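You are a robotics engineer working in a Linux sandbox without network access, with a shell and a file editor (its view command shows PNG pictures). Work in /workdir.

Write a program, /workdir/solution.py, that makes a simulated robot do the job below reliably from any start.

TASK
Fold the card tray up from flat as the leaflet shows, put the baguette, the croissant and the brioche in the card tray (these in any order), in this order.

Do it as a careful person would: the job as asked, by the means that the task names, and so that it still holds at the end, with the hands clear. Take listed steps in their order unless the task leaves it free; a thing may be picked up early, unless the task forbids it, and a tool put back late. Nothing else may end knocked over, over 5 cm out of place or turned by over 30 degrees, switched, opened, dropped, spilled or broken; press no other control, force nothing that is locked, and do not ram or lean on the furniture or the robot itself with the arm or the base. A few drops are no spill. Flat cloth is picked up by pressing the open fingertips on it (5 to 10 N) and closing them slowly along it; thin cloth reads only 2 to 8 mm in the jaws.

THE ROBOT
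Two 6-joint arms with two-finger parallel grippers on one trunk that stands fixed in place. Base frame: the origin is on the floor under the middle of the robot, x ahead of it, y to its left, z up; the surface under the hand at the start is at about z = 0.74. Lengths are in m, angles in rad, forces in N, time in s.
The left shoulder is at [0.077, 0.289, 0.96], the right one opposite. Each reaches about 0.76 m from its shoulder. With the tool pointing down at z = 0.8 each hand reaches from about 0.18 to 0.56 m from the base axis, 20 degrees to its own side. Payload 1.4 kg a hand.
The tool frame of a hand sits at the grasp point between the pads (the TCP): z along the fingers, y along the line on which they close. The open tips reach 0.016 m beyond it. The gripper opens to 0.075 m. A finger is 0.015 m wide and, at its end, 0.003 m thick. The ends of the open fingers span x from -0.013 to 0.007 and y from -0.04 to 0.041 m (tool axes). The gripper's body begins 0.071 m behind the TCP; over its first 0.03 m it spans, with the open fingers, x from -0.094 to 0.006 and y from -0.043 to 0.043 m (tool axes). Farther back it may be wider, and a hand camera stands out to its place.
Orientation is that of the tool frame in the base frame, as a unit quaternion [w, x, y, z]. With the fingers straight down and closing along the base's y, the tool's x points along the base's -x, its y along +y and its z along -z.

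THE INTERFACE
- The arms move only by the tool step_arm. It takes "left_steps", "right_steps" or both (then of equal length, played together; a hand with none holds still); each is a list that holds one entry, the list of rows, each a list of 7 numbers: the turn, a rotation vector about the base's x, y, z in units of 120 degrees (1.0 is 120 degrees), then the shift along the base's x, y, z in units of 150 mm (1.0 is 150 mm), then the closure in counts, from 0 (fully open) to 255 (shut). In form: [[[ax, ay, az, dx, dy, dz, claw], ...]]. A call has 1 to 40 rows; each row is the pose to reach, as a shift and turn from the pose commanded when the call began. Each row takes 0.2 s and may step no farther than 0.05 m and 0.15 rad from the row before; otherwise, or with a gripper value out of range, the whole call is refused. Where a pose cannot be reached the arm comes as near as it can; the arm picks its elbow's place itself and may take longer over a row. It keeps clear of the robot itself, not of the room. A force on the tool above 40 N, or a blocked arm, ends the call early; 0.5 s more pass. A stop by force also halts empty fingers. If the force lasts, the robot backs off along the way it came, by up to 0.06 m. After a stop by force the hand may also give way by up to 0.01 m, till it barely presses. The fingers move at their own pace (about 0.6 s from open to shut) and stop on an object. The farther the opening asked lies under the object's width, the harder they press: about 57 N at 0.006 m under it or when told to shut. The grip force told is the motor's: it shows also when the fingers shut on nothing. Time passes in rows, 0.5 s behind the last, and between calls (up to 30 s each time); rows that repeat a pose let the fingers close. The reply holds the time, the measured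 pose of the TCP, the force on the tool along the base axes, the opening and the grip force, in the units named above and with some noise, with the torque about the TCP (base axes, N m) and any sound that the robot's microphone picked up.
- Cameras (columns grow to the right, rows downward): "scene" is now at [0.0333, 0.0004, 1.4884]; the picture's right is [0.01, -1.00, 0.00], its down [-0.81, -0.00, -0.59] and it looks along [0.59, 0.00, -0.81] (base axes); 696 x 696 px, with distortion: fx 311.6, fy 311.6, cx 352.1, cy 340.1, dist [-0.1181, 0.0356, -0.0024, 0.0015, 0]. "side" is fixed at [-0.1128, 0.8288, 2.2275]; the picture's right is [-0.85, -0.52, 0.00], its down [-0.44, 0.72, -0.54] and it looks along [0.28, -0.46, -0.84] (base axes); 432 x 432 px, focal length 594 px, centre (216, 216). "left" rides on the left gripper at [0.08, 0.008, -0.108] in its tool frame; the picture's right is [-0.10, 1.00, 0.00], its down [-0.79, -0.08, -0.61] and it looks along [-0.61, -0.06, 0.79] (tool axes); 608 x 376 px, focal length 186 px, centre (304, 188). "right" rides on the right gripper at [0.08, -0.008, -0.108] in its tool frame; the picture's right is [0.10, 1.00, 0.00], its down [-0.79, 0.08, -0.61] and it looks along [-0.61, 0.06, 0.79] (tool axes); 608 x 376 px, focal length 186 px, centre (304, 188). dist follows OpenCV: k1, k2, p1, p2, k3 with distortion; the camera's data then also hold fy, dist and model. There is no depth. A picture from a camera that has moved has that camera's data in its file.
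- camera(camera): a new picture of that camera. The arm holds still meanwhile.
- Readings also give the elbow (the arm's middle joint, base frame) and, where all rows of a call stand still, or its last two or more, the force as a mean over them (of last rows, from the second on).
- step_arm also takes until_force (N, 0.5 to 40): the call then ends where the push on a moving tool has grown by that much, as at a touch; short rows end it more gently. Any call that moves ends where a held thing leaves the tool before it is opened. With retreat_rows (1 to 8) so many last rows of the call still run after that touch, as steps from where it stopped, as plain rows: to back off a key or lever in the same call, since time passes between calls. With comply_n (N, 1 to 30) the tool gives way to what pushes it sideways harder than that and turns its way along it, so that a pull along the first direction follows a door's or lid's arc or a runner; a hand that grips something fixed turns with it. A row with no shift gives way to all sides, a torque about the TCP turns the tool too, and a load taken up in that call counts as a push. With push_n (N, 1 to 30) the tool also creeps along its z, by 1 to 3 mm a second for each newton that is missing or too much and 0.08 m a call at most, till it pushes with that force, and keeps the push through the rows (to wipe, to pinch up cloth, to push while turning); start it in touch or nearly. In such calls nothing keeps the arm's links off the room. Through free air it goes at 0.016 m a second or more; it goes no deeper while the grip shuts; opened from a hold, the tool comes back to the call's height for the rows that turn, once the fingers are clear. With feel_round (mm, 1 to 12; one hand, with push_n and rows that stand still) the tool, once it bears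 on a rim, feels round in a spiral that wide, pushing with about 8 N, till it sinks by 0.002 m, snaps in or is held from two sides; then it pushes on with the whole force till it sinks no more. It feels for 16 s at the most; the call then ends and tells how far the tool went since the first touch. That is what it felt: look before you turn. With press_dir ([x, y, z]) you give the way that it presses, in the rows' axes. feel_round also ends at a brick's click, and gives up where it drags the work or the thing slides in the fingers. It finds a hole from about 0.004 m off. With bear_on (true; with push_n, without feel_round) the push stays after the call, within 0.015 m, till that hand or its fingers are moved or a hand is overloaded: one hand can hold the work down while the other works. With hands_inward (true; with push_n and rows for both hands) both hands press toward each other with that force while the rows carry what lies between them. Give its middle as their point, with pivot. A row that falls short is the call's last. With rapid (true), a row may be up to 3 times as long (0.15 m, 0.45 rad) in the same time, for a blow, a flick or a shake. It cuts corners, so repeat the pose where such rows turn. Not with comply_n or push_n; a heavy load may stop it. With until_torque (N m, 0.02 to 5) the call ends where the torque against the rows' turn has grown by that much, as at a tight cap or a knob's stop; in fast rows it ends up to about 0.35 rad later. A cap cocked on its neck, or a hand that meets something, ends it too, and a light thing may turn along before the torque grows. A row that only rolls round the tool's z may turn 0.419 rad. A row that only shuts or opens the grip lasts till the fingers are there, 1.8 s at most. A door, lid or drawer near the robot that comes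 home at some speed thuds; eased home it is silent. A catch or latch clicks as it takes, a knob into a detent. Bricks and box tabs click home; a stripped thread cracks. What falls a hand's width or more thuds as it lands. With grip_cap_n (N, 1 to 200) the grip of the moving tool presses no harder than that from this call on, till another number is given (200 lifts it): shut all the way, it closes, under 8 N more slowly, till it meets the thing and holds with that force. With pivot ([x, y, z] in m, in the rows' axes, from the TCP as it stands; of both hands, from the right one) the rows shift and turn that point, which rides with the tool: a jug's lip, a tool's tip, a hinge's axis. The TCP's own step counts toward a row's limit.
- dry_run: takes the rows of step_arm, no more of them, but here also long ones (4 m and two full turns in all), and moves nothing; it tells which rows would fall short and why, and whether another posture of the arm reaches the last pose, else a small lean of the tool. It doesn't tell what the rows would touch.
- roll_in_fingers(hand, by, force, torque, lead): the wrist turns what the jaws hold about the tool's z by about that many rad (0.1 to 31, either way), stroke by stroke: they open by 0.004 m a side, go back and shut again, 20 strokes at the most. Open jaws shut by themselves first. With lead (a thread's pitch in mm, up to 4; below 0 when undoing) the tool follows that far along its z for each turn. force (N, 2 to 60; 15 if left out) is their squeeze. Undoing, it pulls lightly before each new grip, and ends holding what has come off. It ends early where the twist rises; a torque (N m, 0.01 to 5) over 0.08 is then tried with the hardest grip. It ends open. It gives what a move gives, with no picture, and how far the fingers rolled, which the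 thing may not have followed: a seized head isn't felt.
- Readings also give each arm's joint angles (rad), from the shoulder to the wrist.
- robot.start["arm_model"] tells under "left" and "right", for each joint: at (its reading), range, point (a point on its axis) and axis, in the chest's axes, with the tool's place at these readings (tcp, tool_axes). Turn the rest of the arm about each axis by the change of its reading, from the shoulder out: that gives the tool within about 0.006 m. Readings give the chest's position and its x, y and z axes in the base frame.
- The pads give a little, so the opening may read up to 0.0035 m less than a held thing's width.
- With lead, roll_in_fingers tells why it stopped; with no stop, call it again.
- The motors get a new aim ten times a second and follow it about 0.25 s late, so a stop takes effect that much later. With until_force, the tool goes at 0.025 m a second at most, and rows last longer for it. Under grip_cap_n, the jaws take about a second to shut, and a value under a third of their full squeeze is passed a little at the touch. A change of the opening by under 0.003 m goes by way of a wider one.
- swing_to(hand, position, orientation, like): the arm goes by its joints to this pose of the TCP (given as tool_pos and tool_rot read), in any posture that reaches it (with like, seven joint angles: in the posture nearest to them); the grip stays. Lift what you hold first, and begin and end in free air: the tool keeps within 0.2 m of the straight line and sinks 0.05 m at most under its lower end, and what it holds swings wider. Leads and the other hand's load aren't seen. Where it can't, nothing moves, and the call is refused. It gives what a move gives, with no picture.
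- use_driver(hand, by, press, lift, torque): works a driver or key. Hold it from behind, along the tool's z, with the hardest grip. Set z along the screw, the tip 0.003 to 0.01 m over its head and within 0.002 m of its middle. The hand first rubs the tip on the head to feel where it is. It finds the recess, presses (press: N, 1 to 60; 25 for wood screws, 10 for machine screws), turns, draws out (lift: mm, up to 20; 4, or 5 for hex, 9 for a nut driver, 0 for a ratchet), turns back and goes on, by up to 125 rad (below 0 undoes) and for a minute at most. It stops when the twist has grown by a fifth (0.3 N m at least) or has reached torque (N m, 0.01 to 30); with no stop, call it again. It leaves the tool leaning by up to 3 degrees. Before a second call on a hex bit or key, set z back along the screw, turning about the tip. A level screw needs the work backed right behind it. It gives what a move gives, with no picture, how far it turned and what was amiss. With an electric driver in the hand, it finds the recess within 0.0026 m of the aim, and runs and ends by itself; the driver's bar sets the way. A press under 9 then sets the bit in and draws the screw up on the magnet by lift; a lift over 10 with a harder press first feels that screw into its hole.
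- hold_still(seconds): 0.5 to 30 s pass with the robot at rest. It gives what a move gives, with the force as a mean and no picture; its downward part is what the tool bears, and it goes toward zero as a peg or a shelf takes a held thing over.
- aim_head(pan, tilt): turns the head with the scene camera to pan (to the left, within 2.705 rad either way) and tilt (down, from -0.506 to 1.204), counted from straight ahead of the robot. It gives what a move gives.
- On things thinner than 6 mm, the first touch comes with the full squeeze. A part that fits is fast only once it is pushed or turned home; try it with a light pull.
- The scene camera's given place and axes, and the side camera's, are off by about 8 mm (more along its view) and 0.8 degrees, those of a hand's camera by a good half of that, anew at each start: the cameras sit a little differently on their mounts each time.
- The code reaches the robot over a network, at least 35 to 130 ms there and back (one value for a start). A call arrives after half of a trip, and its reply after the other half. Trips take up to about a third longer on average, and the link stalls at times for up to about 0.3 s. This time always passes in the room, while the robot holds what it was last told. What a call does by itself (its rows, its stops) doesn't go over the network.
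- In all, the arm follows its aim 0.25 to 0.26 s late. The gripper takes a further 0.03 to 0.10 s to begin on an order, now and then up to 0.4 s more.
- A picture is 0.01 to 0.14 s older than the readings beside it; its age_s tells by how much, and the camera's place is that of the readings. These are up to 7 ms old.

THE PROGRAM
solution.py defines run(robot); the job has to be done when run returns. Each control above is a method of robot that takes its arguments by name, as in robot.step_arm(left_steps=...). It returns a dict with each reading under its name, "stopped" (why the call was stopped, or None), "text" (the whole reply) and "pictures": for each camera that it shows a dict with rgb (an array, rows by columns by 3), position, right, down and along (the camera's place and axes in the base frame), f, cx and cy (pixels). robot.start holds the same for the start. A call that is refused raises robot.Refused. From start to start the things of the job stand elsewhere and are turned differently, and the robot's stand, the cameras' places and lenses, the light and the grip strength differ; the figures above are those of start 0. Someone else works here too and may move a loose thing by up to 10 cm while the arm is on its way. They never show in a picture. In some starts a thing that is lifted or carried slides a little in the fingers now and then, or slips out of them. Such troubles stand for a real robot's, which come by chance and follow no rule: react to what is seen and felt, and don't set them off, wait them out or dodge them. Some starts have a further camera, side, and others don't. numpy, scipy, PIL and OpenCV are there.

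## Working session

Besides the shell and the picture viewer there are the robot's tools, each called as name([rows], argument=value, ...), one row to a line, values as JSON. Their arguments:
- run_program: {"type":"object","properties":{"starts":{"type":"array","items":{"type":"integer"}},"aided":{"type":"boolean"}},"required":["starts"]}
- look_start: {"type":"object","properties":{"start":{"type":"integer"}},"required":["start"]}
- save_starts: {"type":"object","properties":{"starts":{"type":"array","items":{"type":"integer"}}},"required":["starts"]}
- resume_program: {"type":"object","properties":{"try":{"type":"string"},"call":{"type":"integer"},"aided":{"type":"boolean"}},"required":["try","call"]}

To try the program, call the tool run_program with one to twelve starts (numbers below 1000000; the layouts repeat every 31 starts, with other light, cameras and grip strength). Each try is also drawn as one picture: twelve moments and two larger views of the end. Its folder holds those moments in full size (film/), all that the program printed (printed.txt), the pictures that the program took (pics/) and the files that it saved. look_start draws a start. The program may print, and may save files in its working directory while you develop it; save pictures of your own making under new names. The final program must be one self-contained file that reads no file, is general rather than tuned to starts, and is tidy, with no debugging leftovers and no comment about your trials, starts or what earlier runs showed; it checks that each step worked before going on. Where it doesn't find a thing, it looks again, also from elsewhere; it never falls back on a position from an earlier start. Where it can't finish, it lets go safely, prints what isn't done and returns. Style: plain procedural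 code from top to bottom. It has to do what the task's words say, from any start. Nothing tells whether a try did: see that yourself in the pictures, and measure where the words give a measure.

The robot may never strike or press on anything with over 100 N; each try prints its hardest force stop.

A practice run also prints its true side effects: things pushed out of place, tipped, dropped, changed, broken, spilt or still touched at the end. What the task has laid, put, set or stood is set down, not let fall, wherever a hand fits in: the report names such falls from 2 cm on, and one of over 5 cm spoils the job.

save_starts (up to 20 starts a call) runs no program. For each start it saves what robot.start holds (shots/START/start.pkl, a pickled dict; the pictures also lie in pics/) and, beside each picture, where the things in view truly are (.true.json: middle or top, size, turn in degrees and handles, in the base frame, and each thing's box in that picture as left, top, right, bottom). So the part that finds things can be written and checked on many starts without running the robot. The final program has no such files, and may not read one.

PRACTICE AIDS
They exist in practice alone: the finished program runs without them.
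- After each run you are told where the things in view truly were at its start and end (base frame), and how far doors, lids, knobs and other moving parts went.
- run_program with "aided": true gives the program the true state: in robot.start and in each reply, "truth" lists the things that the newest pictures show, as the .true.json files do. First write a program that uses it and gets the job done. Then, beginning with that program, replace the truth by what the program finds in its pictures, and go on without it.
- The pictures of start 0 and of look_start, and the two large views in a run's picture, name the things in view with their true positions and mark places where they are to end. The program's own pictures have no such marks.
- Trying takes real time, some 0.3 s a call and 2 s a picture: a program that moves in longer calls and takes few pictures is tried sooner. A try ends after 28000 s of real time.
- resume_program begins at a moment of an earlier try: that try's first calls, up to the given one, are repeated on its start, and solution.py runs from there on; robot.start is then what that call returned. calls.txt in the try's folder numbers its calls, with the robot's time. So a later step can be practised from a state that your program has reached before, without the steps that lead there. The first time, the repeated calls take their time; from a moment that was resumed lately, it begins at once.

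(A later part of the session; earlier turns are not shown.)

```bash
cd /workdir && cat src/c_fold.py
```

```text
# ---------------------------------------------------------------- holding and shifting the tray

def brushes(hand, p, R):
    """Whether the gripper's body would touch the table, the bread or a panel that stands up."""
    (origin, T), hull = S.frame[hand], p + HULL @ R.T
    v, u, z = ((hull - origin) @ T).T
    hit = (z < 0.012) | (z < 0.07) & (abs(turned(hull[:, :2] - S.board[0], -S.board[1])) < BOARD[2]).all(1)
    for k in (1, -1):
        if ('wall', k) in S.standing:
            hit |= (abs(k * v - 0.092) < 0.02) & (abs(u) < 0.2) & (z < 0.048)
        if ('ears', k) in S.standing:
            hit |= (abs(k * u - 0.108) < 0.018) & (abs(v) < 0.1) & (z < 0.055)
    return hit.any()


def holds(hand, places, push):
    """Options for pressing the tray down at one of the places (cost, place)."""
    options = []
    for (cost, place), lean, pitch in product(places, (15, 25, 35, 45, 53), (0, 15, 30)):
        place, R = A([*place, 0.001]), pointing(hand, lean, pitch)
        p, axes, _, force = on_tray(hand, place, R, push=push)
        joints = inverse(hand, p, axes)[0]
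        share = min(1, STRAIN / np.linalg.norm(forward(hand, joints + wind_up(hand, joints, force))[0] - p))
        options.append((cost + abs(lean - 30) / 100 + pitch / 60 + 3 * (1 - share), (place, R, share * A(push)),
                        [target(p, axes, push=share * force), on_tray(hand, place + 0.055 * UP, R)]))
    return options


def hold(hand, place, R, push):
    travel(hand, [on_tray(hand, place + [-0.02, SIDE[hand] * 0.04, 0.11], R, 255)])
    go(hand, [on_tray(hand, place + [-0.005, SIDE[hand] * 0.005, 0.06], R)])
    locate(hand)
    go(hand, [on_tray(hand, place + 0.008 * UP, R, 255)])
    go(hand, [on_tray(hand, place, R, push=-2 * UP)], least=3)
    go(hand, [on_tray(hand, place, R, push=push[2] * UP)])
    go(hand, [target(measured(hand)[0], S.goal[hand][1], None, S.frame[hand][1] @ push)], gain=0)
    log('hold', where(hand), S.last[hand + '_wrist_force'])  #D


def lift_off(hands):
    """Takes the push off the tips where they stand, then raises them."""
    for hand in hands:
        S.goal[hand] = measured(hand)[0], S.goal[hand][1]
    play({h: [target(*S.goal[h], push=-3 * UP), target(S.goal[h][0] + 0.012 * UP, S.goal[h][1])] for h in hands}, least=3)
    play({h: [target(S.goal[h][0] + 0.05 * UP, S.goal[h][1])] for h in hands})


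def aside(hand):
    (p, R), origin, side = S.goal[hand], S.frame[hand][0], SIDE[hand]
    y = side * max(side * origin[1] + 0.22, 0.06)
    if side * (p[1] - y) < -0.01:
        travel(hand, [target([*p[:2], max(p[2], 0.87)], R), target([min(origin[0], 0.36), y, 0.88], R)])
    elif p[2] < 0.86:
        travel(hand, [target([*p[:2], 0.88], R)])


def drag(way, turn):
    """Slides the tray over the table under the fingertips."""
    def options(hand, places):
        (origin, T), found = S.frame[hand], []
        for (cost, place), lean, pitch in product(places, (15, 30, 45), (10, 25, 40)):
            place, R = A([*place, 0.001]), pointing(hand, lean, pitch)
            tips = origin + T @ place + 0.08 * UP, origin + T @ place, origin + way + rz(turn) @ T @ place + 0.06 * UP
            found.append((cost + (lean + pitch) / 60, (place, T.T @ R), [target(tip - R @ TIP, R) for tip in tips]))
        return found

    def places(side):
        across = (0.14, 0.18) if S.angle['top', side] == 0 else (0.06,)
        return [(-v * 5 + u, (v, side * u)) for u in across for v in (0, -0.05)]

    try:
        grips = dict(zip(('right', 'left'), plan('left', options('right', places(-1)), options('left', places(1)))))
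    except Trouble:
        alone = [(cost, hand, grip) for hand in SIDE for cost, grip, targets in options(hand, [(0, (0, 0))])
                 if shapes(hand, targets) is not None]
        if not alone:
            raise
        _, hand, grip = min(alone, key=lambda option: option[0])
        grips, turn = {hand: grip}, 0
        aside(OTHER[hand])
    for hand in grips:
        aside(hand)
    for hand, (place, R) in grips.items():
        travel(hand, [on_tray(hand, place + 0.11 * UP, R, 255), on_tray(hand, place + 0.08 * UP, R)])
        locate(hand)
    play({hand: [on_tray(hand, place + 0.008 * UP, R, 255)] for hand, (place, R) in grips.items()})
    play({hand: [on_tray(hand, place, R, push=-6 * UP)] for hand, (place, R) in grips.items()}, ramp=1)
    paths, tips = {hand: [] for hand in grips}, {hand: tip_on_tray(hand) for hand in grips}
    for hand in grips:
        origin, T = S.frame[hand]
        for t in np.linspace(0, 1, 4 + int(np.linalg.norm(way) / 0.008 + abs(turn) / 3)):
            S.frame[hand] = origin + t * way, rz(t * turn) @ T
            move = way + (rz(turn * (t + 0.5)) - rz(turn * (t - 0.5))) @ T @ tips[hand]
            pull = S.frame[hand][1].T @ (move * [3.6 if move[0] > 0 else 6, 4.5, 0]) / max(np.linalg.norm(move), 0.004)
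            paths[hand].append(on_tray(hand, tips[hand], T.T @ rz(-t * turn) @ T @ grips[hand][1], push=pull - 6 * UP))
    play(paths, ramp=1.5)
    lift_off(grips)
    survey()


def room_to_board(middle, yaw, board):
    """The gap between the bread board and the tray, were they to lie so. The blank needs room for a finger as well."""
    board = np.float32(board[0] + turned(BOARD, board[1]))
    tray = hull_of(middle + turned(footprint(S.angle) if S.loading else np.vstack([footprint({}), [0, -0.225]]), yaw))
    return min(-cv2.pointPolygonTest(one, corner.tolist(), True)
               for one, other in ((board, tray), (tray, board)) for corner in other)


def place_for_tray(x, board):
    """The place at this distance that is nearest to the middle and leaves room to the board, on the way there too."""
    middle, yaw = S.tray[0][:2], yaw_of(S.tray[1])
    passing = min(0.008, room_to_board(middle, yaw, board))
    least, room = (0.02, 0.035) if S.loading else (0.11, 0.018)
    for y in np.arange(least, 0.5, 0.005):
        goal = A([x, y])
        if room_to_board(goal, 0, board) > room and all(
                room_to_board(middle + t * (goal - middle), (1 - t) * yaw, board) >= passing for t in (0.25, 0.5, 0.75)):
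            return goal
    return A([x, middle[1]])


def shift(x, nearer, farther, askew=3, board=None):
    """Lays the tray square at about this distance from the robot."""
    for _ in range(4):
        way, yaw = place_for_tray(x, board or S.board) - S.tray[0][:2], yaw_of(S.tray[1])
        log('shift', way + S.tray[0][:2], way, -yaw)  #D
        if -farther < way[0] < nearer and -0.02 < way[1] < 0.008 and abs(yaw) < askew:
            return
        drag(np.r_[way, 0], -yaw)


def push_board(way):
    """Pushes the bread board by its edge with the open fingertips, as nearly this way as they keep it straight."""
    (middle, yaw), heading = S.board, bearing(*way)
    side = int(round((heading - yaw) / 90))
    normal = yaw + 90 * side
    along = polar(np.clip(heading, normal - 18, normal + 18))
    start = middle - along * (BOARD[2][side % 2] / (along @ polar(normal)) + 0.03)
    ends = [to_tray(np.r_[start + length * along, TABLE]) for length in (0, 0.03 + way @ along)]
    T, options = S.tray[1], []
    push = T.T @ np.r_[3.5 * along, 0]
    for hand, (flip, pitch), roll in product(SIDE, ((0, 0), (0, 15), (0, -12), (0, 30), (180, 32), (180, 42)), (0, 4, -4)):
        R = T.T @ rz(normal) @ ry(-pitch) @ rx(roll) @ rz(180 - flip) @ DOWN
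        targets = [on_tray(hand, end + z * UP, R, push=push) for end in ends for z in (0, 0.09)]
        if shapes(hand, targets, 0.92, False) is not None:
            options.append((abs(pitch - 5) + 3 * abs(roll) + 10 * (hand == 'left'), hand, R))
    if not options:
        raise Trouble('the bread board is out of reach')
    _, hand, R = min(options, key=lambda option: option[0])
    log('push', hand, _, way, ends)  #D
    ferry(hand, ends[0] + 0.1 * UP, R, step=0.04, twist=0.13)
    go(hand, [on_tray(hand, ends[0] + 0.03 * UP, R, 0)])
    above = touch_down(hand, ends[0], R)
    if above > 0.011:
        raise Trouble('the fingers do not get behind the bread board')
    start, end = (place + (above + 0.002) * UP for place in ends)
    go(hand, [on_tray(hand, start, R), on_tray(hand, start + 0.03 * (end - start) / np.linalg.norm(end - start), R, push=push / 2),
              on_tray(hand, end, R, push=push)], step=0.008, least=2)
    log('  pushed', where(hand), felt(hand))  #D
    end = tip_on_tray(hand) - push * 0.004
    go(hand, [on_tray(hand, end, R), on_tray(hand, end + 0.1 * UP, R)], least=3)
    survey()


def make_room(x):
    """Pushes the bread board to the right if it lies where the tray has to be for both hands to reach it."""
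    for _ in range(4):
        lack = place_for_tray(x, S.board)[1] - 0.16
        if lack < 0.03:
            return
        if S.board_home is None:
            S.board_home = S.board
        push_board(A([0, -lack]))


def clear_up():
    """Draws the finished tray well onto the table and within reach of the bread, and puts the board back."""
    shift(max(0.37, S.edge + 0.11), 0.02, 0.02, 10, S.board_home)
    for _ in range(4):
        if S.board_home is None or np.linalg.norm(S.board_home[0] - S.board[0]) < 0.025:
            return
        push_board(S.board_home[0] - S.board[0])


def first_look():
    """Sets the head camera right by what the left hand sees from close by."""
    travel('left', [on_tray('left', A([0, 0, z]), S.tray[1].T @ pointing('left', 15, 10), 0) for z in (0.13, 0.07)])
    locate('left')
    S.bias += (S.frame['left'][0] - S.tray[0]) * [1, 1, 0]
    log('bias', S.bias, S.edge)  #D


# ---------------------------------------------------------------- folding

def stroke(hand, axis, side, crease, sideways, R):
    """Helpers that place the back of the inner finger by its way out from a crease and its height."""
    out = np.eye(3)[axis] * side
    base = out * crease + np.eye(3)[1 - axis] * sideways
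    inward = -np.sign(out @ R[:, 1])

    def point(width):
        return TIP + [0, inward * (width / 2 + 0.0025), 0]

    def aim(d, z, push_out=0, push_up=0, width=0, axes=R):
        return on_tray(hand, base + d * out + z * UP, axes, claw_for(width), push_out * out + push_up * UP, point(width))

    def tip():
        place = tip_on_tray(hand, point(max(opening(hand), 0))) - base
        return A([place @ out, place[2]])

    def correct(d, z):
        origin, T = S.frame[hand]
        S.frame[hand] = origin + T @ (d * out + z * UP), T

    def st(tag): F=felt(hand); log('  ',tag,np.round(tip()*1000,1),A([F@out,F[2]]).round(1),round(opening(hand)*1000,1),angs())  #D
    S.st=st  #D
    return aim, tip, correct


def feel_table(hand, aim, tip, correct, d, floor=-0.001):
    go(hand, [aim(d, floor + 0.007), aim(d, floor, 0, -4)], least=3, ramp=0.8)
    S.st('down')  #D
    correct(0, np.clip(tip()[1] - floor, -0.007, 0.007))


def meet_edge(hand, aim, d, z, press):
    """Brings the tip sideways against a panel's edge."""
    go(hand, [aim(d + 0.014, z + 0.006)], least=3)
    go(hand, [aim(d + 0.01, z + 0.002, 0, -press / 2), aim(d + 0.005, z, -press / 2, -press),
              aim(d, z, -2.5 - press / 2, -press)], ramp=0.6, least=2)
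    S.st('meet')  #D
    go(hand, [aim(d, z, -6 - press / 2, -press)], ramp=1.2)
    S.st('push')  #D


SPREAD, EAR_LENGTH = 0.066, 0.0849

# The fingertip's way as it lifts an ear: out from the crease, height, and the push outward and upward.
POP = (0.084, 0.01, -11.5, 1), (0.083, 0.018, -10, 1), (0.08, 0.028, -7.5, 0.5), (0.073, 0.04, -4.5, 0), (0.062, 0.052, -1, 0)


def at_wall(a, u, lean):
    """Targets for the left hand rolled inward about a long wall's crease; out and up place the inner pad's end."""
    def pose(roll, out, up, width, claw=None, press=0):
        Q = ry(-a * roll)
        return on_tray('left', A([a * WALL, u, 0.001]) + Q @ [a * (out + width / 2), 0, up],
                       Q @ pointing('left', lean, 0, 90), claw, -press * UP)
    def st(tag):  #D
        w=opening('left'); Rm=axes_on_tray('left'); s=np.sign(a*Rm[0,1]); pts=[tip_on_tray('left',TIP+[0,k*s*w/2,0]) for k in (-1,1)]  #D
        log('  ',tag,*['%.0f,%.1f'%((a*p[0]-WALL)*1000,p[2]*1000) for p in pts],'w',round(w*1000,1),'roll',round(np.degrees(np.arctan2(a*Rm[0,2],-Rm[2,2]))),A(S.last['left_wrist_force']).round(),S.last['left_gripper_force'],S.last['right_wrist_force'][2],angs())  #D
    S.st=st  #D
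    return pose


def buckle(hand, aim, tip, correct, length, on_table, steps, rows):
    """Pushes a flat panel's end toward its crease and lifts it through the steps, so that it stays off the table."""
    low, press = (-0.001, 4) if on_table else (-0.005, 0)
    travel(hand, [aim(length + 0.014, 0.06)])
    if on_table:
        feel_table(hand, aim, tip, correct, length + 0.014)
    meet_edge(hand, aim, length, low, press)
    go(hand, [aim(length, low, -12, -press), aim(length, low, -12, 0), aim(length, 0.004, -12, 1)], ramp=1.5, least=2)
    S.st('lift')  #D
    go(hand, [aim(*step) for step in steps], least=rows)
    S.st('rise')  #D
    go(hand, [aim(length + 0.005, 0.055), aim(length + 0.005, 0.08)])
    S.st('free')  #D


def raise_wall(a, pose, farthest):
    """Pinches the raised ear by its edges and rolls the wall up by it; whether it ends flat between the pads."""
    travel('left', [pose(0, -0.012, 0.08, SPREAD, claw_for(SPREAD))])
    for _ in range(7):
        go('left', [pose(0, -0.012, 0.02, SPREAD, claw_for(SPREAD)), pose(0, -0.012, 0.003, SPREAD)], least=2)
        go('left', [pose(0, 0.003, 0.003, 0.03, 255)], least=6, grip_cap_n=50)
        S.st('shut')  #D
        width = opening('left')
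        if width < 0.012:
            break
        go('left', [pose(roll, 0.003, 0.003, width, press=2) for roll in np.linspace(10, farthest, 4)])
        S.st('rolled')  #D
        if opening('left') < 0.012 and S.angle['wall', a]:
            break
        if opening('left') > 0.012:
            S.angle['wall', a] = 40
            S.unsure.add(('wall', a))
        go('left', [pose(farthest, -0.008, 0.012, 0.055, claw_for(0.055))], least=3)
    if not S.angle['wall', a]:
        go('left', [pose(0, 0, 0.08, 0)])
    return S.angle['wall', a] > 0


def crease_wall(pose, farthest):
    """Grips a wall by its faces and holds it far over, so that it springs back to upright."""
    go('left', [target(*S.goal['left'], claw_for(0.024))], least=2)
    go('left', [pose(0, -0.008, 0.01, 0.024)])
    S.st('round')  #D
    go('left', [pose(0, -0.001, 0.01, 0.002, 255)], least=6, grip_cap_n=50)
    S.st('grip')  #D
    go('left', [pose(roll, -0.001, 0.01, 0.002, press=2) for roll in np.linspace(10, farthest, 6)])
    keep(S.robot.hold_still(seconds=6))
    S.st('held')  #D
    go('left', [pose(roll, -0.001, 0.01, 0.002) for roll in np.linspace(farthest - 10, -3, 5)])
    go('left', [pose(-3, -0.015, 0.012, 0.03, claw_for(0.03))], least=3)
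    go('left', [pose(0, -0.015, 0.075, 0.03)])
    S.st('up')  #D


def fold_wall(a):
    S.standing.add(('wall', a))
    pokes, pinches, grips = [], [], []
    for lean, pitch in product((0, 10), (0, 10, 20)):
        aim = stroke('left', 1, 1, EAR, a * 0.106, pointing('left', lean, pitch))[0]
        pokes.append(((lean + pitch) / 30, (lean, pitch), [aim(0.1, 0.08), aim(0.1, 0), aim(0.085, 0, -12, -4), aim(0.06, 0.05)]))
    for lean, roll in product((0, 15), (50, 44, 38)):
        pose = at_wall(a, 0.155, lean)
        pinches.append((lean / 30 + (50 - roll) / 12, (lean, roll), [pose(0, -0.012, 0.08, SPREAD), pose(0, 0, 0, SPREAD), pose(roll, 0, 0, 0.04)]))
    for u, lean, roll in product((0.155, 0.08, 0.04), (0, 15, 22, 28), range(46, 61, 2)):
        pose = at_wall(a, u, lean)
        grips.append((lean / 200 - u + (60 - roll) / 5, (u, lean, roll), [pose(0, 0, 0.07, 0), pose(roll, 0, 0.01, 0, press=2)]))
    places = [(u * 5 + abs(v - 0.02) * 5, (v, u)) for u in (-0.03, -0.06, -0.09) for v in (-0.02, 0.02, 0.05)
              if S.tray[0][0] + v > S.edge + 0.04]
    held, poke, pinch, grip = plan('left', holds('right', places, (0, 3, -18)), pokes, pinches, grips)
    log(poke, pinch, grip)  #D
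    aside('left')
    hold('right', *held)
    for _ in range(5):
        aim, tip, correct = stroke('left', 1, 1, EAR, a * 0.106, pointing('left', *poke))
        travel('left', [on_tray('left', A([a * 0.05, 0.18, 0.09]), pointing('left', *poke), 255)])
        locate('left')
        S.unsure.add(('ear', a, 1))
        if S.angle['wall', a] == 0:
            buckle('left', aim, tip, correct, EAR_LENGTH, S.tray[0][0] + a * 0.1 > S.edge, POP, 2)
        if raise_wall(a, at_wall(a, 0.155, pinch[0]), pinch[1]):
            break
    else:
        raise Trouble('a long wall does not come up')
    crease_wall(at_wall(a, *grip[:2]), grip[2])
    S.angle['wall', a] = 85
    aside('left')
    lift_off(['right'])


def fold_ears(hand):
    """Sweeps the two ears at one end far round, so that they spring back to lie along the end.

    The first push is low and far out, or the wall would tip in and jam the ear on the flap.
    """
    b = SIDE[hand]

    def sweep(a, angle, poses, z=None, push=0):
        (c, s), done = polar(angle), np.interp(angle, [35, 125], [0, 1])
        radius, z = 0.07 - 0.012 * done, z or np.interp(angle, [-5, 40], [0.013, 0.018])
        return on_tray(hand, A([a * (WALL + 0.003 - radius * s), b * (EAR + radius * c), z]),
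                       pointing(hand, *(poses[0] + done * (poses[1] - poses[0]))), 255, push * A([-a * c, -b * s, 0]))

    def options(a):
        last = list(product((0, 15, 30), (0, 10, 20), (0, 45)))
        if a > 0:
            pairs = [((lean + 20 - pitch) / 60 + yaw / 100, A([(lean, pitch, yaw)] * 2)) for lean, pitch, yaw in last]
        else:
            pairs = [((lean + pitch) / 60 + yaw / 100 + (15 - first) / 15, A([(lean, first, 90), (lean, pitch, yaw)]))
                     for lean, pitch, yaw in last for first in (15, 8, 0)]
        return [(cost, poses, [sweep(a, angle, poses, z) for angle, z in ((-32, 0.08), (-32, 0), (35, 0), (80, 0), (150, 0))]) for cost, poses in pairs]

    sides = [a for a in (1, -1) if S.angle['ear', a, b] < 70]
    grip, *chosen = plan(hand, holds(OTHER[hand], [(abs(u - 0.03) * 8, (0, -b * u)) for u in (0, 0.03, 0.06)], (0, 0, -9)), *map(options, sides))
    aside(hand)
    hold(OTHER[hand], *grip)
    for a, poses in zip(sides, chosen):
        travel(hand, [on_tray(hand, A([a * 0.04, b * 0.17, 0.09]), pointing(hand, *poses[1]), 255)])
        locate(hand)
        S.unsure.add(('ear', a, b))
        for _ in range(3):
            go(hand, [sweep(a, -32, poses, 0.08), sweep(a, -32, poses, 0.025)])
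            go(hand, [sweep(a, -32, poses)], least=4)
            go(hand, [sweep(a, angle, poses, push=0.5) for angle in range(-20, 41, 10)], least=2)
            log('   ear', where(hand), S.last[hand+'_wrist_force'], angs())  #D
            go(hand, [sweep(a, angle, poses, push=0.5) for angle in range(50, 151, 10)])
            log('   ear', where(hand), angs())  #D
            far_round = b * tip_on_tray(hand)[1] < 0.075
            go(hand, [sweep(a, angle, poses[[1, 1]]) for angle in (130, 110, 85, 65)] + [sweep(a, 65, poses[[1, 1]], 0.08)])
            if far_round:
                break
        else:
            raise Trouble('an ear does not go round')
        S.angle['ear', a, b] = 85
    S.standing.add(('ears', b))
    aside(hand)
    lift_off([OTHER[hand]])


# The fingertip's way as it kinks an end flap at its first crease and lays the inner wall far over, given like POP.
KINK = ((0.09, 0.01, -9.5, 1), (0.088, 0.02, -7, 1), (0.083, 0.031, -5.5, 0.5), (0.075, 0.04, -5, 0), (0.066, 0.044, -4, 0),
        (0.054, 0.045, -3.5, 0), (0.044, 0.041, -3, 0), (0.034, 0.035, -3, -1), (0.026, 0.029, -2.5, -2), (0.023, 0.021, -2, -3),
        (0.05, 0.04, 0, 0))

# The inner fingertip's way over an end that stands half up: out from the crease, height and opening in mm.
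ROLL = A([(55, 57, 0), (30, 57, 10), (10, 57, 36), (-10, 54, 38), (-22, 51, 36), (-27, 48, 34)])


def raise_flap(hand, aim):
    """Grips the inner wall, which stands up from the table, and pulls the flap upright; whether it was in the jaws."""
    def arc(angle, out=0):
        return aim(*(HEIGHT * polar(angle) + [-0.0025, 0.026]), out)

    go(hand, [aim(0.026, z, width=0.05) for z in (0.08, 0.05)])
    go(hand, [aim(0.026, 0.022, width=0.05)], least=4)
    S.st('round')  #D
    go(hand, [arc(4)], least=6, grip_cap_n=50)
    S.st('grip')  #D
    held = 0.0006 < opening(hand) < 0.012
    if held:
        go(hand, [arc(angle, out) for angle, out in ((15, -1), (30, -1), (50, -1.5), (70, -2), (92, -3))], least=4)
        S.st('arc')  #D
        keep(S.robot.hold_still(seconds=2))
        go(hand, [arc(70), arc(45)], least=2)
        S.st('back')  #D
    go(hand, [target(*S.goal[hand], claw_for(0.03))], least=3)
    go(hand, [aim(0.012, 0.1, width=0.03)])
    S.st('free')  #D
    return held


def roll_flap(hand, aim, tip, pitch, lean):
    """Pushes the flap over the ears and its inner wall down, the outer finger backing it; whether that went down.

    Where it rests on the ears, the finger works it to and fro until it drops.
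    """
    R = pointing(hand, lean, pitch)
    go(hand, [aim(0.06, 0.1, axes=R)])
    go(hand, [aim(d, z, -1, 0, width, R) for d, z, width in ROLL / 1000], least=4)
    S.st('rolled')  #D
    for d, out, down in ((-25, 0, 2), (-23, 1, 4), (-19, 3, 5), (-25, -1, 7), (-19, 4, 9), (-25, -1, 12), (-19, 4, 14)):
        go(hand, [aim(d / 1000, 0.036, out, -down, 0.031, pointing(hand, 0.6 * lean, pitch))], least=4)
        S.st((d, out, down))  #D
        if tip()[1] < 0.038:
            break
    else:
        return False
    for _ in range(4):
        if tip()[1] < 0.028:
            break
        go(hand, [aim(-0.022, 0.025, 0.5, -down, 0.027, pointing(hand, 3, pitch))], least=3)
        S.st((25, down))  #D
        down += 2.5
    return tip()[1] < 0.033


def pinch_end(hand, aim):
    """Squeezes the inner wall against the outer one, first midway, then at its foot; whether both were in the jaws."""
    def squeeze(z, down, force):
        p, R, _, _ = aim(-0.008, z, 0, 0, 0.007)
        go(hand, [target(p, R, 255, -down * UP)], least=6, grip_cap_n=force)
        S.st(('shut', z))  #D

    squeeze(0.02, 4, 40)
    doubled = 0.0047 < opening(hand) < 0.02
    if doubled:
        go(hand, [aim(-0.018, 0.02, 0, 0, 0.022)], least=3)
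        S.st('eased')  #D
        go(hand, [aim(-0.018, 0.011, 0, -1, 0.022)], least=4)
        S.st('low')  #D
        squeeze(0.011, 0, 55)
        doubled = 0.0047 < opening(hand) < 0.01
        go(hand, [target(*S.goal[hand], 255)], least=5, grip_cap_n=8)
        S.st('light')  #D
        go(hand, [target(S.goal[hand][0] - 0.008 * UP, S.goal[hand][1], 255, -12 * UP)], least=6)
        S.st('pressed')  #D
    p, R = measured(hand)[0], S.goal[hand][1]
    go(hand, [target(p, R, 255, -2 * UP)], least=3)
    go(hand, [target(p, R, claw_for(opening(hand) + 0.02))], least=3, grip_cap_n=50)
    S.st('open')  #D
    go(hand, [aim(-0.017, 0.09, width=0.027)])
    S.st('up')  #D
    return doubled


def press_ridge(hand):
    """Presses on the top of an end, which clicks its tabs home."""
    R, ridge = pointing(hand, 0, 0, 90), A([0, SIDE[hand] * 0.1085, 0.045])
    travel(hand, [on_tray(hand, ridge + 0.05 * UP, R, 60)])
    go(hand, [on_tray(hand, ridge + 0.005 * UP, R)], least=4)
    go(hand, [on_tray(hand, ridge, R, push=-14 * UP)], ramp=2)
    log('ridge', where(hand), angs())  #D
    lift_off([hand])


def fold_end(hand):
    b = SIDE[hand]
    scoops, rolls = [], []
    for pitch in (0, 10, 20, 30):
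        aim = stroke(hand, 1, b, END, 0.005, pointing(hand, 0, pitch))[0]
        scoops.append((pitch / 40, pitch, [aim(0.11, 0.05), aim(0.092, 0, -12, -4), aim(0, 0.064, -3), aim(-0.008, 0.004, 0, -3, 0.007)]))
    for pitch, lean in product((0, 10, 20, 30), (28, 22, 15)):
        aim = stroke(hand, 1, b, END, 0.005, pointing(hand, lean, pitch))[0]
        rolls.append((pitch / 40 + (28 - lean) / 20, (pitch, lean), [aim(0.07, 0.06), aim(-0.025, 0.036, -1, -8, 0.031)]))
    places = [(abs(u - 0.03) * 8, (0, -b * u)) for u in (0.01, 0.03, 0.05)]
    grip, scoop, roll = plan(hand, holds(OTHER[hand], places, (0, b * 4, -18)), scoops, rolls)
    log(scoop, roll)  #D
    aim, tip, correct = stroke(hand, 1, b, END, 0.005, pointing(hand, 0, scoop))
    aside(hand)
    hold(OTHER[hand], *grip)
    travel(hand, [aim(0.1, 0.11), aim(0.1, 0.06)])
    locate(hand)
    S.unsure.add(('outer', b))
    for _ in range(4 if S.angle['outer', b] == 0 else 0):
        S.clicks, S.angle['top', b] = 0, 45
        buckle(hand, aim, tip, correct, FLAP, True, KINK, 4)
        if raise_flap(hand, aim):
            S.angle['outer', b] = 45
            break
    if S.angle['outer', b] == 0:
        raise Trouble('an end flap does not come up')
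    for _ in range(3):
        if roll_flap(hand, aim, tip, *roll) and pinch_end(hand, aim):
            break
        go(hand, [aim(tip()[0], 0.1, width=opening(hand))])
        S.st('again')  #D
    else:
        raise Trouble('an end does not roll over')
    aside(hand)
    lift_off([OTHER[hand]])
    if S.clicks < 2:
        aside(OTHER[hand])
        press_ridge(hand)
    log('CLICKS', S.clicks); ang()  #D
    if S.clicks < 2:
        raise Trouble('the tabs of an end have not clicked home')
    S.angle.update({(name, b): 90 for name in ('outer', 'top', 'inner')})
    S.loading = S.angle['inner', -b] == 90
```

```bash
cd /workdir && cat src/d_bread.py src/e_run.py
```

```text
# ---------------------------------------------------------------- the bread

# Length, width and height of each bread, from the longest down, and its place (v, u) in the tray.
BREADS = {'baguette': (0.18, 0.044, 0.037), 'croissant': (0.111, 0.049, 0.037), 'brioche': (0.055, 0.055, 0.046)}
BERTHS = {'baguette': (0.043, 0), 'croissant': (-0.036, 0.035), 'brioche': (-0.036, -0.063)}
SQUEEZE = {'baguette': 6, 'croissant': 4, 'brioche': 4}
CARRY = 0.088


def loaf(name, yaw):
    """Points on a bread's crust, from its middle."""
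    (c, s), (cross, up) = polar(np.arange(0, 181, 12)), polar(np.arange(0, 360, 20))
    girth = abs(s) ** (0.55 if name == 'baguette' else 1)
    points = np.stack(np.broadcast_arrays(c[:, None], np.outer(girth, cross), np.outer(girth, up)), -1)
    return (points.reshape(-1, 3) * BREADS[name] / 2) @ rz(yaw).T


def to_tray(place):
    return (place - S.tray[0]) @ S.tray[1]


def support(place):
    """The height of what a thing at this place of the tray frame lies on."""
    board = turned((S.tray[0] + S.tray[1] @ place)[:2] - S.board[0], -S.board[1])
    return 0.011 if (abs(board) < BOARD[2]).all() else 0


def find_breads(c):
    """Middle and turn, in the tray frame, of each bread that the head camera shows."""
    level, eye, found = TABLE + 0.03, A(c['position']), {}
    value = cv2.morphologyEx(crust(top_view(c, level), c['white']), cv2.MORPH_CLOSE, disk(2))
    value[GRID[..., 0] < S.edge - 0.03] = 0
    for name in BREADS:
        shape = hull_of(loaf(name, 0))
        score, place, yaw = find_shape(value, shape)
        log('  bread', name, round(score, 2), place, yaw, TRUTH.get(name, {}).get('centre'), TRUTH.get(name, {}).get('yaw'))  #D
        if score > 0.25:
            cv2.fillPoly(value, [np.int32((CORNER - place - turned(shape * [1.1, 1.25], yaw))[:, ::-1] / CELL)], 0)
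            height = support(to_tray(np.r_[place, level])) + BREADS[name][2] / 2
            place = eye + (np.r_[place, level] - eye) * (eye[2] - S.tray[0][2] - height) / (eye[2] - level)
            found[name] = to_tray(place), yaw - yaw_of(S.tray[1])
    return found


def see_bread(hand, c, name, middle, yaw):
    """Middle and turn of a bread that the hand's camera should show about here."""
    (origin, T), (axes, eye) = S.tray, eye_pose(hand)
    points, guess = middle + loaf(name, yaw), origin + T @ middle
    shadow = eye + (points - eye) * ((eye[2] - middle[2]) / (eye[2] - points[:, 2]))[:, None]
    top = top_view(c, guess[2], (axes @ T.T, origin + T @ eye))
    dump('bread', hand, c)  #D
    value = cv2.morphologyEx(crust(top, S.white[hand]), cv2.MORPH_CLOSE, disk(2))
    value[~top.any(2)] = 0.4
    turns = [0] if name == 'brioche' else range(-24, 25, 2)
    score, place, turn = search(value, hull_of((shadow - middle) @ T.T), turns, 3, (guess[:2], 0.045))
    S.seen = top, value, turned(hull_of((shadow - middle) @ T.T), turn) + place  #D
    seen_picture(guess)  #D
    log('  see', name, round(score, 2), (place - guess[:2]) * 1000, turn, place, TRUTH.get(name, {}).get('centre'), TRUTH.get(name, {}).get('yaw'))  #D
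    if score < 0.35:
        raise Trouble('the %s is not where it was' % name)
    return to_tray(np.r_[place, guess[2]]), yaw + turn


def in_tray(name, middle, yaw):
    return (abs(middle + 0.85 * loaf(name, yaw))[:, :2] < [WALL, EAR]).all()


def elbow_room(name, breads, yaw):
    """How far the open fingers round a bread stay from the other breads and from the tray's walls."""
    fingers = breads[name][0][:2] + turned(A(oblong(-0.01, 0.01, -0.04, 0.04)), yaw)
    others = [hull_of(middle + loaf(other, turn)) for other, (middle, turn) in breads.items() if other != name]
    return min(min([-cv2.pointPolygonTest(other, finger.tolist(), True) for other in others]
                   + [abs(cv2.pointPolygonTest(np.float32(oblong(-WALL, WALL, -EAR, EAR)), finger.tolist(), True))])
               for finger in fingers)


def berth_for(name, breads):
    """The middle of a bread once it is in the tray: its own place, or the nearest one that is free."""
    others = [hull_of(middle + loaf(other, turn)) for other, (middle, turn) in breads.items()
              if other != name and in_tray(other, middle, turn)]
    shape, slack = hull_of(loaf(name, 90)), EAR - 0.017 - BREADS[name][0] / 2

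    def cost(place):
        room = min([0.012] + [-cv2.pointPolygonTest(other, point.tolist(), True) for other in others for point in place + shape])
        return np.linalg.norm(place - BERTHS[name]) - 30 * room

    places = [A(place) for place in product(np.linspace(-0.045, 0.045, 7), np.linspace(-slack, slack, 9))]
    return np.r_[min([A(BERTHS[name])] + places, key=cost), 0.001 + BREADS[name][2] / 2]


def tips_round(name, middle, R, width, deepest=0.016):
    """Where the fingertips belong round a bread: past its middle, but clear of what it lies on."""
    depth = (BREADS[name][2] / 2 - 0.002 - width / 2 * abs(R[2, 1])) / -R[2, 2]
    return middle + min(depth, deepest) * R[:, 2]


def cheapest(hand, name, middle, options):
    """The first of the options (cost, ..., axes) with which the hand reaches a bread there, and high above it."""
    for option in sorted(options, key=lambda option: option[0]):
        R = option[-1]
        targets = [on_tray(hand, tips_round(name, middle, R, 0.05) + z * UP, R) for z in (-0.005, CARRY)]
        if shapes(hand, targets, 0.92, False) is not None and all(abs(inverse(hand, *aim[:2])[0][5]) < 1.85 for aim in targets):
            return option
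    return None


def choose_grip(breads, names):
    """Which bread to take next, with which hand, the tool's axes at the bread and in the tray, and its place there."""
    choices = []
    for name, hand in product(names, SIDE):
        (middle, yaw), berth = breads[name], berth_for(name, breads)
        turns = range(0, 360, 20) if name == 'brioche' else (yaw, yaw + 180)
        tight = {turn: 200 * max(0.012 - elbow_room(name, breads, turn), 0) for turn in turns}
        take = cheapest(hand, name, middle, [
            (tight[turn] + (pitch / 30) ** 2 + (roll / 15) ** 2, pitch, roll, rz(turn) @ ry(pitch) @ rx(roll) @ DOWN)
            for turn, pitch, roll in product(turns, range(-48, 49, 12), range(-24, 25, 6))])
        if take is None:
            continue
        put = cheapest(hand, name, berth, [
            (((pitch - take[1]) / 20) ** 2 + ((roll - take[2]) / 20) ** 2 + (pitch / 60) ** 2 + (roll / 40) ** 2,
             rz(turn) @ ry(pitch) @ rx(roll) @ DOWN)
            for turn, pitch, roll in product((90, -90), range(-36, 37, 6), range(-18, 19, 6))])
        if put is not None:
            choices.append((take[0] + put[0] + names.index(name) + (hand == 'left') / 4, name, hand, take[-1], put[-1], berth))
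            log('  option', name, hand, round(take[0], 2), take[1:3], round(put[0], 2))  #D
    return min(choices, key=lambda choice: choice[0])[1:] if choices else None


def ferry(hand, place, R, **how):
    """Takes the hand to a place of the tray frame, round the near side of the table and with the wrist turning the free way."""
    start, end = S.goal[hand], on_tray(hand, place, R)
    middle = (start[0] + end[0]) / 2
    middle[0] = min(middle[0], max(S.tray[0][0], 0.36))
    joints = inverse(hand, middle, DOWN)[0]
    joints[5] = (inverse(hand, *start)[0][5] + inverse(hand, *end[:2])[0][5]) / 2
    far = np.linalg.norm(start[0] - end[0]) > 0.12
    return go(hand, [target(middle, forward(hand, joints)[1]), end] if far else [end], **how)


def touch_down(hand, place, R):
    """Lowers the fingertips until they, or what they hold, touch; how far above the place that is."""
    go(hand, [on_tray(hand, place - 0.012 * R[:, 2], R)], step=0.012)
    go(hand, [on_tray(hand, place - 0.002 * UP, R, push=-4 * UP)], least=4)
    log('  touch', where(hand), place * 1000, round(opening(hand), 4), S.last[hand + '_wrist_force'])  #D
    return tip_on_tray(hand)[2] - place[2]


def still_held(hand, name, reply):
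    if reply['stopped'] or not 0.02 < opening(hand) < 0.068:
        raise Trouble('the %s is not in the fingers' % name)


def pick(hand, name, middle, yaw, R):
    """Looks at a bread from above and again with the fingers round it, grips it gently and lifts it.

    Gives where the fingertips were and their axes.
    """
    ferry(hand, A([*(middle - 0.05 * R[:, 2])[:2], CARRY + 0.01]), R, step=0.04, twist=0.13)
    for _ in range(3):
        go(hand, [on_tray(hand, middle - 0.05 * R[:, 2], R, 0)], least=4)
        seen, turn = see_bread(hand, picture(hand), name, middle, yaw)
        off, middle, R, yaw = np.linalg.norm(seen - middle), seen, rz(turn - yaw) @ R, turn
        if off < 0.012:
            break
    go(hand, [on_tray(hand, middle - 0.045 * R[:, 2], R)], least=2)
    above = touch_down(hand, tips_round(name, middle, R, 0.075, 0.03), R)
    if above > 0.018:
        raise Trouble('the fingers do not get round the %s' % name)
    middle = see_bread(hand, picture(hand), name, middle + (above + 0.002) * UP, yaw)[0]
    place = tips_round(name, middle, R, BREADS[name][1])
    go(hand, [on_tray(hand, tip_on_tray(hand) + 0.002 * UP, R), on_tray(hand, place, R)], least=2)
    go(hand, [on_tray(hand, place, R, 255)], least=8, grip_cap_n=SQUEEZE[name])
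    for _ in range(8):
        width = opening(hand)
        reply = keep(S.robot.hold_still(seconds=0.6))
        log('  gripped', where(hand), opening(hand), S.last[hand + '_gripper_force'])  #D
        if width - opening(hand) < 0.001:
            break
    still_held(hand, name, reply)
    still_held(hand, name, go(hand, [on_tray(hand, A([*place[:2], CARRY]), R)], step=0.015))
    return place, R


def let_go(hand, R):
    place, width = tip_on_tray(hand), opening(hand) + 0.016
    go(hand, [on_tray(hand, place, R, push=-UP)], least=2)
    for _ in range(4):
        go(hand, [on_tray(hand, place, R, claw_for(width))], least=4)
        if opening(hand) > min(width, 0.075) - 0.003:
            break
    log('  let go', opening(hand), S.last[hand + '_gripper_force'])  #D
    go(hand, [on_tray(hand, place - 0.05 * R[:, 2], R), on_tray(hand, place + 0.11 * UP - 0.02 * R[:, 2], R)], step=0.015)


def put(hand, name, berth, R):
    """Looks at the tray and at how the bread sits in the fingers, and sets it down on the tray's floor."""
    place = tips_round(name, berth, R, BREADS[name][1])
    offset = berth - place
    still_held(hand, name, ferry(hand, A([*place[:2], CARRY]), R, step=0.025, twist=0.1))
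    for _ in range(3):
        c = locate(hand, tip_on_tray(hand) + offset + 1.3 * loaf(name, 90))
        middle, yaw = see_bread(hand, c, name, tip_on_tray(hand) + offset, 90)
        offset, R = rz(90 - yaw) @ (middle - tip_on_tray(hand)), rz(90 - yaw) @ R
        place = berth - offset
        still_held(hand, name, go(hand, [on_tray(hand, A([*place[:2], z]), R) for z in (CARRY, 0.06, 0.03)], step=0.012, least=2))
        if touch_down(hand, place, R) < 0.014:
            return let_go(hand, R)
        still_held(hand, name, go(hand, [on_tray(hand, A([*place[:2], CARRY]), R)], step=0.015))
    raise Trouble('the %s does not go down in the tray' % name)


def move_bread(breads, name, hand, take, give_up, berth):
    if hand not in S.white:
        travel(hand, [on_tray(hand, z * UP, pointing(hand, 15, 10), 0) for z in (0.13, 0.09)])
        locate(hand)
    place, R = pick(hand, name, *breads[name], take)
    try:
        put(hand, name, berth, give_up)
    except Trouble as trouble:
        log('TROUBLE put', trouble)  #D
        if opening(hand) > 0.02:
            go(hand, [on_tray(hand, A([*tip_on_tray(hand)[:2], CARRY]), axes_on_tray(hand))])
            ferry(hand, A([*place[:2], CARRY]), R, step=0.025, twist=0.1)
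            touch_down(hand, place, R)
            let_go(hand, R)


def load():
    """Puts the breads in the tray one by one, looking anew before each; the names of those that are not in it."""
    missing = list(BREADS)
    for _ in range(12):
        breads = find_breads(survey())
        missing = [name for name in BREADS if name not in breads or not in_tray(name, *breads[name])]
        names = [name for name in missing if name in breads]
        grip = choose_grip(breads, names)
        if not grip:
            break
        try:
            move_bread(breads, *grip)
        except Trouble as trouble:
            log('TROUBLE', trouble)  #D
            back_off()
    return missing


# ---------------------------------------------------------------- the job

def begin(robot):
    S.robot, S.standing, S.unsure, S.loading, S.clicks = robot, set(), set(), False, 0
    S.bias, S.head_turned, S.tray, S.board_home = np.zeros(3), False, None, None
    S.aim, S.goal, S.push, S.wound, S.claw, S.eye, S.white = {}, {}, {}, {}, {}, {}, {}
    S.tilt, S.height = {hand: np.eye(3) for hand in SIDE}, {hand: 0 for hand in SIDE}
    S.angle = {crease[0]: 0 for _, creases in PANELS.values() for crease in creases}
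    keep(robot.start)
    for hand in SIDE:
        settle(hand, *measured(hand))
        S.claw[hand] = claw_for(opening(hand))


def back_off():
    """After trouble: lets go of what is held low over the table and takes both hands up."""
    for hand in SIDE:
        p, R = measured(hand)
        settle(hand, p, R)
        if 0.001 < opening(hand) < 0.06 and p[2] < 0.83:
            keep(S.robot.step_arm(**{hand + '_steps': [[[0] * 6 + [claw_for(opening(hand) + 0.015)]] * 5]}))
            S.claw[hand] = claw_for(opening(hand))
    for hand in SIDE:
        p, R = measured(hand)
        for way in ([0, 0, 0.07], [0.02, 0, 0.07], [-0.02, 0, 0.07]):
            try:
                swing(hand, p + way, R)
                break
            except (Trouble, S.robot.Refused):
                continue


def attempt(step, *args, distance=None):
    """Does a step, with the tray first shifted to the distance if one is given; after trouble looks and begins anew."""
    for k in range(5):
        try:
            survey()
            if distance:
                x, nearer, farther = distance
                make_room(x)
                shift(x + 0.005 * (k > 1), nearer, farther / (1 + k % 2), 3 - k % 2)
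            log('STEP', step.__name__, args)  #D
            step(*args)
            S.unsure.clear()
            return
        except (Trouble, S.robot.Refused) as trouble:
            log('TROUBLE', step.__name__, trouble)  #D
            back_off()
            if k == 4:
                raise Trouble(str(trouble))


def run(robot):
    begin(robot)
    undone = ['the tray is not folded', 'no bread is in it']
    try:
        for hand in SIDE:
            swing(hand, *parking(hand))
        attempt(first_look)
        edge = S.edge + S.bias[0]
        x = max(0.385, edge + 0.04)
        attempt(fold_wall, -1, distance=(max(0.37, edge + 0.04), 0.008, 0.01))
        attempt(fold_wall, 1, distance=(x, 0.008, 0.022))
        for step, hand in ((fold_ears, 'left'), (fold_ears, 'right'), (fold_end, 'right'), (fold_end, 'left')):
            attempt(step, hand, distance=(x, 0.014, 0.025))
        del undone[0]
        attempt(clear_up)
        undone = ['the %s is not in the tray' % name for name in load()]
    except (Trouble, robot.Refused) as trouble:
        undone.append(str(trouble))
    finally:  #D
        flush()  #D
    print('Not done: ' + '; '.join(undone) if undone else 'Done: the tray is folded and the three breads are in it.')
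```

```bash
cd /workdir && cat dev/ed.py dev/fake2.py lg.sh last.sh mk.sh; cat src/m_b.py; ls runs | tail -15; cat dev/bd.py
```

```text
class Ed:
    def __init__(s,p): s.p='/workdir/src/'+p; s.t=open(s.p).read()
    def __enter__(s): return s
    def __exit__(s,e,*a):
        if not e: open(s.p,'w').write(s.t)
    def r(s,a,b,n=1):
        assert s.t.count(a)>=1,('missing',a)
        assert n==0 or s.t.count(a)==n,('count',s.t.count(a),a)
        s.t=s.t.replace(a,b)
    def fn(s,name,new):
        i=s.t.index('def '+name+'('); import re
        m=re.search(r'\n\n\n(?=\S)',s.t[i:]); j=i+m.start()+3 if m else len(s.t)
        s.t=s.t[:i]+(new.strip('\n')+('\n\n\n' if m else '\n') if new else '')+s.t[j:]
# the whole job against a perfect arm
import sys,pickle; src=open('/workdir/dev/fake.py').read().split("def locate")[0]; exec(src)
L=pickle.load(open('/workdir/dev/layouts.pkl','rb'))
def locate(h,held=None): S.white[h]=A([150,150,150.]); S.eye[h]=(np.eye(3),A([0.08,0,-0.108])); return picture(h)
def roll_flap(*a): return True
def raise_wall(a,*x): S.angle['wall',a]=40; return True
def raise_flap(*a): return True
def pinch_end(*a): S.clicks=2; return True
def flush(): pass
def dump(*a): pass
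def note(r): pass
_s=survey
def survey():
    if not hasattr(S,'frame'):
        S.c=_s(); S.breads=find_breads(S.c); S.breads={n:(S.tray[0]+S.tray[1]@m,y+yaw_of(S.tray[1])) for n,(m,y) in S.breads.items()}; S.done={}
    S.frame={h:S.tray for h in SIDE}
    for h in SIDE: park(h)
    return S.c
_d=drag
def drag(way,turn):
    new=S.tray[0]+way, rz(turn)@S.tray[1]; _d(way,turn); S.tray=new; survey()
_pb=push_board
def push_board(way):
    _pb(way); S.board=(S.board[0]+way,S.board[1])
_fb=find_breads
def find_breads(c):
    if not hasattr(S,'done'): return _fb(c)
    return {**{n:(to_tray(m),y-yaw_of(S.tray[1])) for n,(m,y) in S.breads.items()},**S.done}
def see_bread(hand,c,name,middle,yaw): return middle,yaw
_p=put
def put(hand,name,berth,R): _p(hand,name,berth,R); S.done[name]=(berth,90)
def opening(h): return 0.045 if S.loading and S.claw.get(h)==255 else S.last[h+'_opening']
for k in list(map(int,sys.argv[1:])) or range(31):
    LOG.clear(); S.__dict__.clear(); f=Fake(k); print(k,end=' '); run(f)
    print('   edge %.2f'%S.edge,np.round(S.tray[0][:2],2),[l.split()[1] for l in LOG if l.startswith('plan')],f.n,round(f.t),[l[:60] for l in LOG if l.startswith(('TROUBLE','push'))],flush=True)
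#!/bin/sh
# lg.sh N [from-pattern] [more patterns to drop]
for r in $(/workdir/last.sh ${1:-1}); do echo "== $r"; sed -n "/${2:-.}/,\$p" $r/log.txt | grep -v "^   fit\|^  locate\|^calib\|^bias\|^shift\|^plan\|^survey${3}" | sed 's/np.float64//g; s/  */ /g' | uniq | cut -c1-140; done
#!/bin/sh
ls -d /workdir/runs/* | tail -${1:-1}
#!/bin/sh
cd /workdir; cat "$@" > solution.py; python3 -m py_compile solution.py
EYE={'left':(A([[-0.099503, 0.995037, 1.4e-05], [-0.786634, -0.078655, -0.612389], [-0.609349, -0.060945, 0.790556]]),A([0.0801, 0.00831, -0.11096])),'right':(A([[0.096492, 0.995334, -0.000427], [-0.786888, 0.076022, -0.612395], [-0.609505, 0.059427, 0.790552]]),A([0.08525, -0.00948, -0.11638]))}
def run(robot):
  try:
    resume(robot,ears=(1,-1),ends=(1,-1),eye=EYE)
    S.board_home=S.board; push_board(A([0.0,-0.07]))
    attempt(clear_up)
    log('missing', load())
  finally: flush()
082_start20
083_start20
084_start20
085_start0
085_start1
085_start10
085_start11
085_start13
085_start16
085_start2
085_start23
085_start24
085_start29
085_start4
085_start7
import sys,pickle,glob; sys.path.insert(0,'/workdir/dev')
from refit import *
def dumps(run):
    return pickle.load(open(run+'/dump.pkl','rb'))
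```

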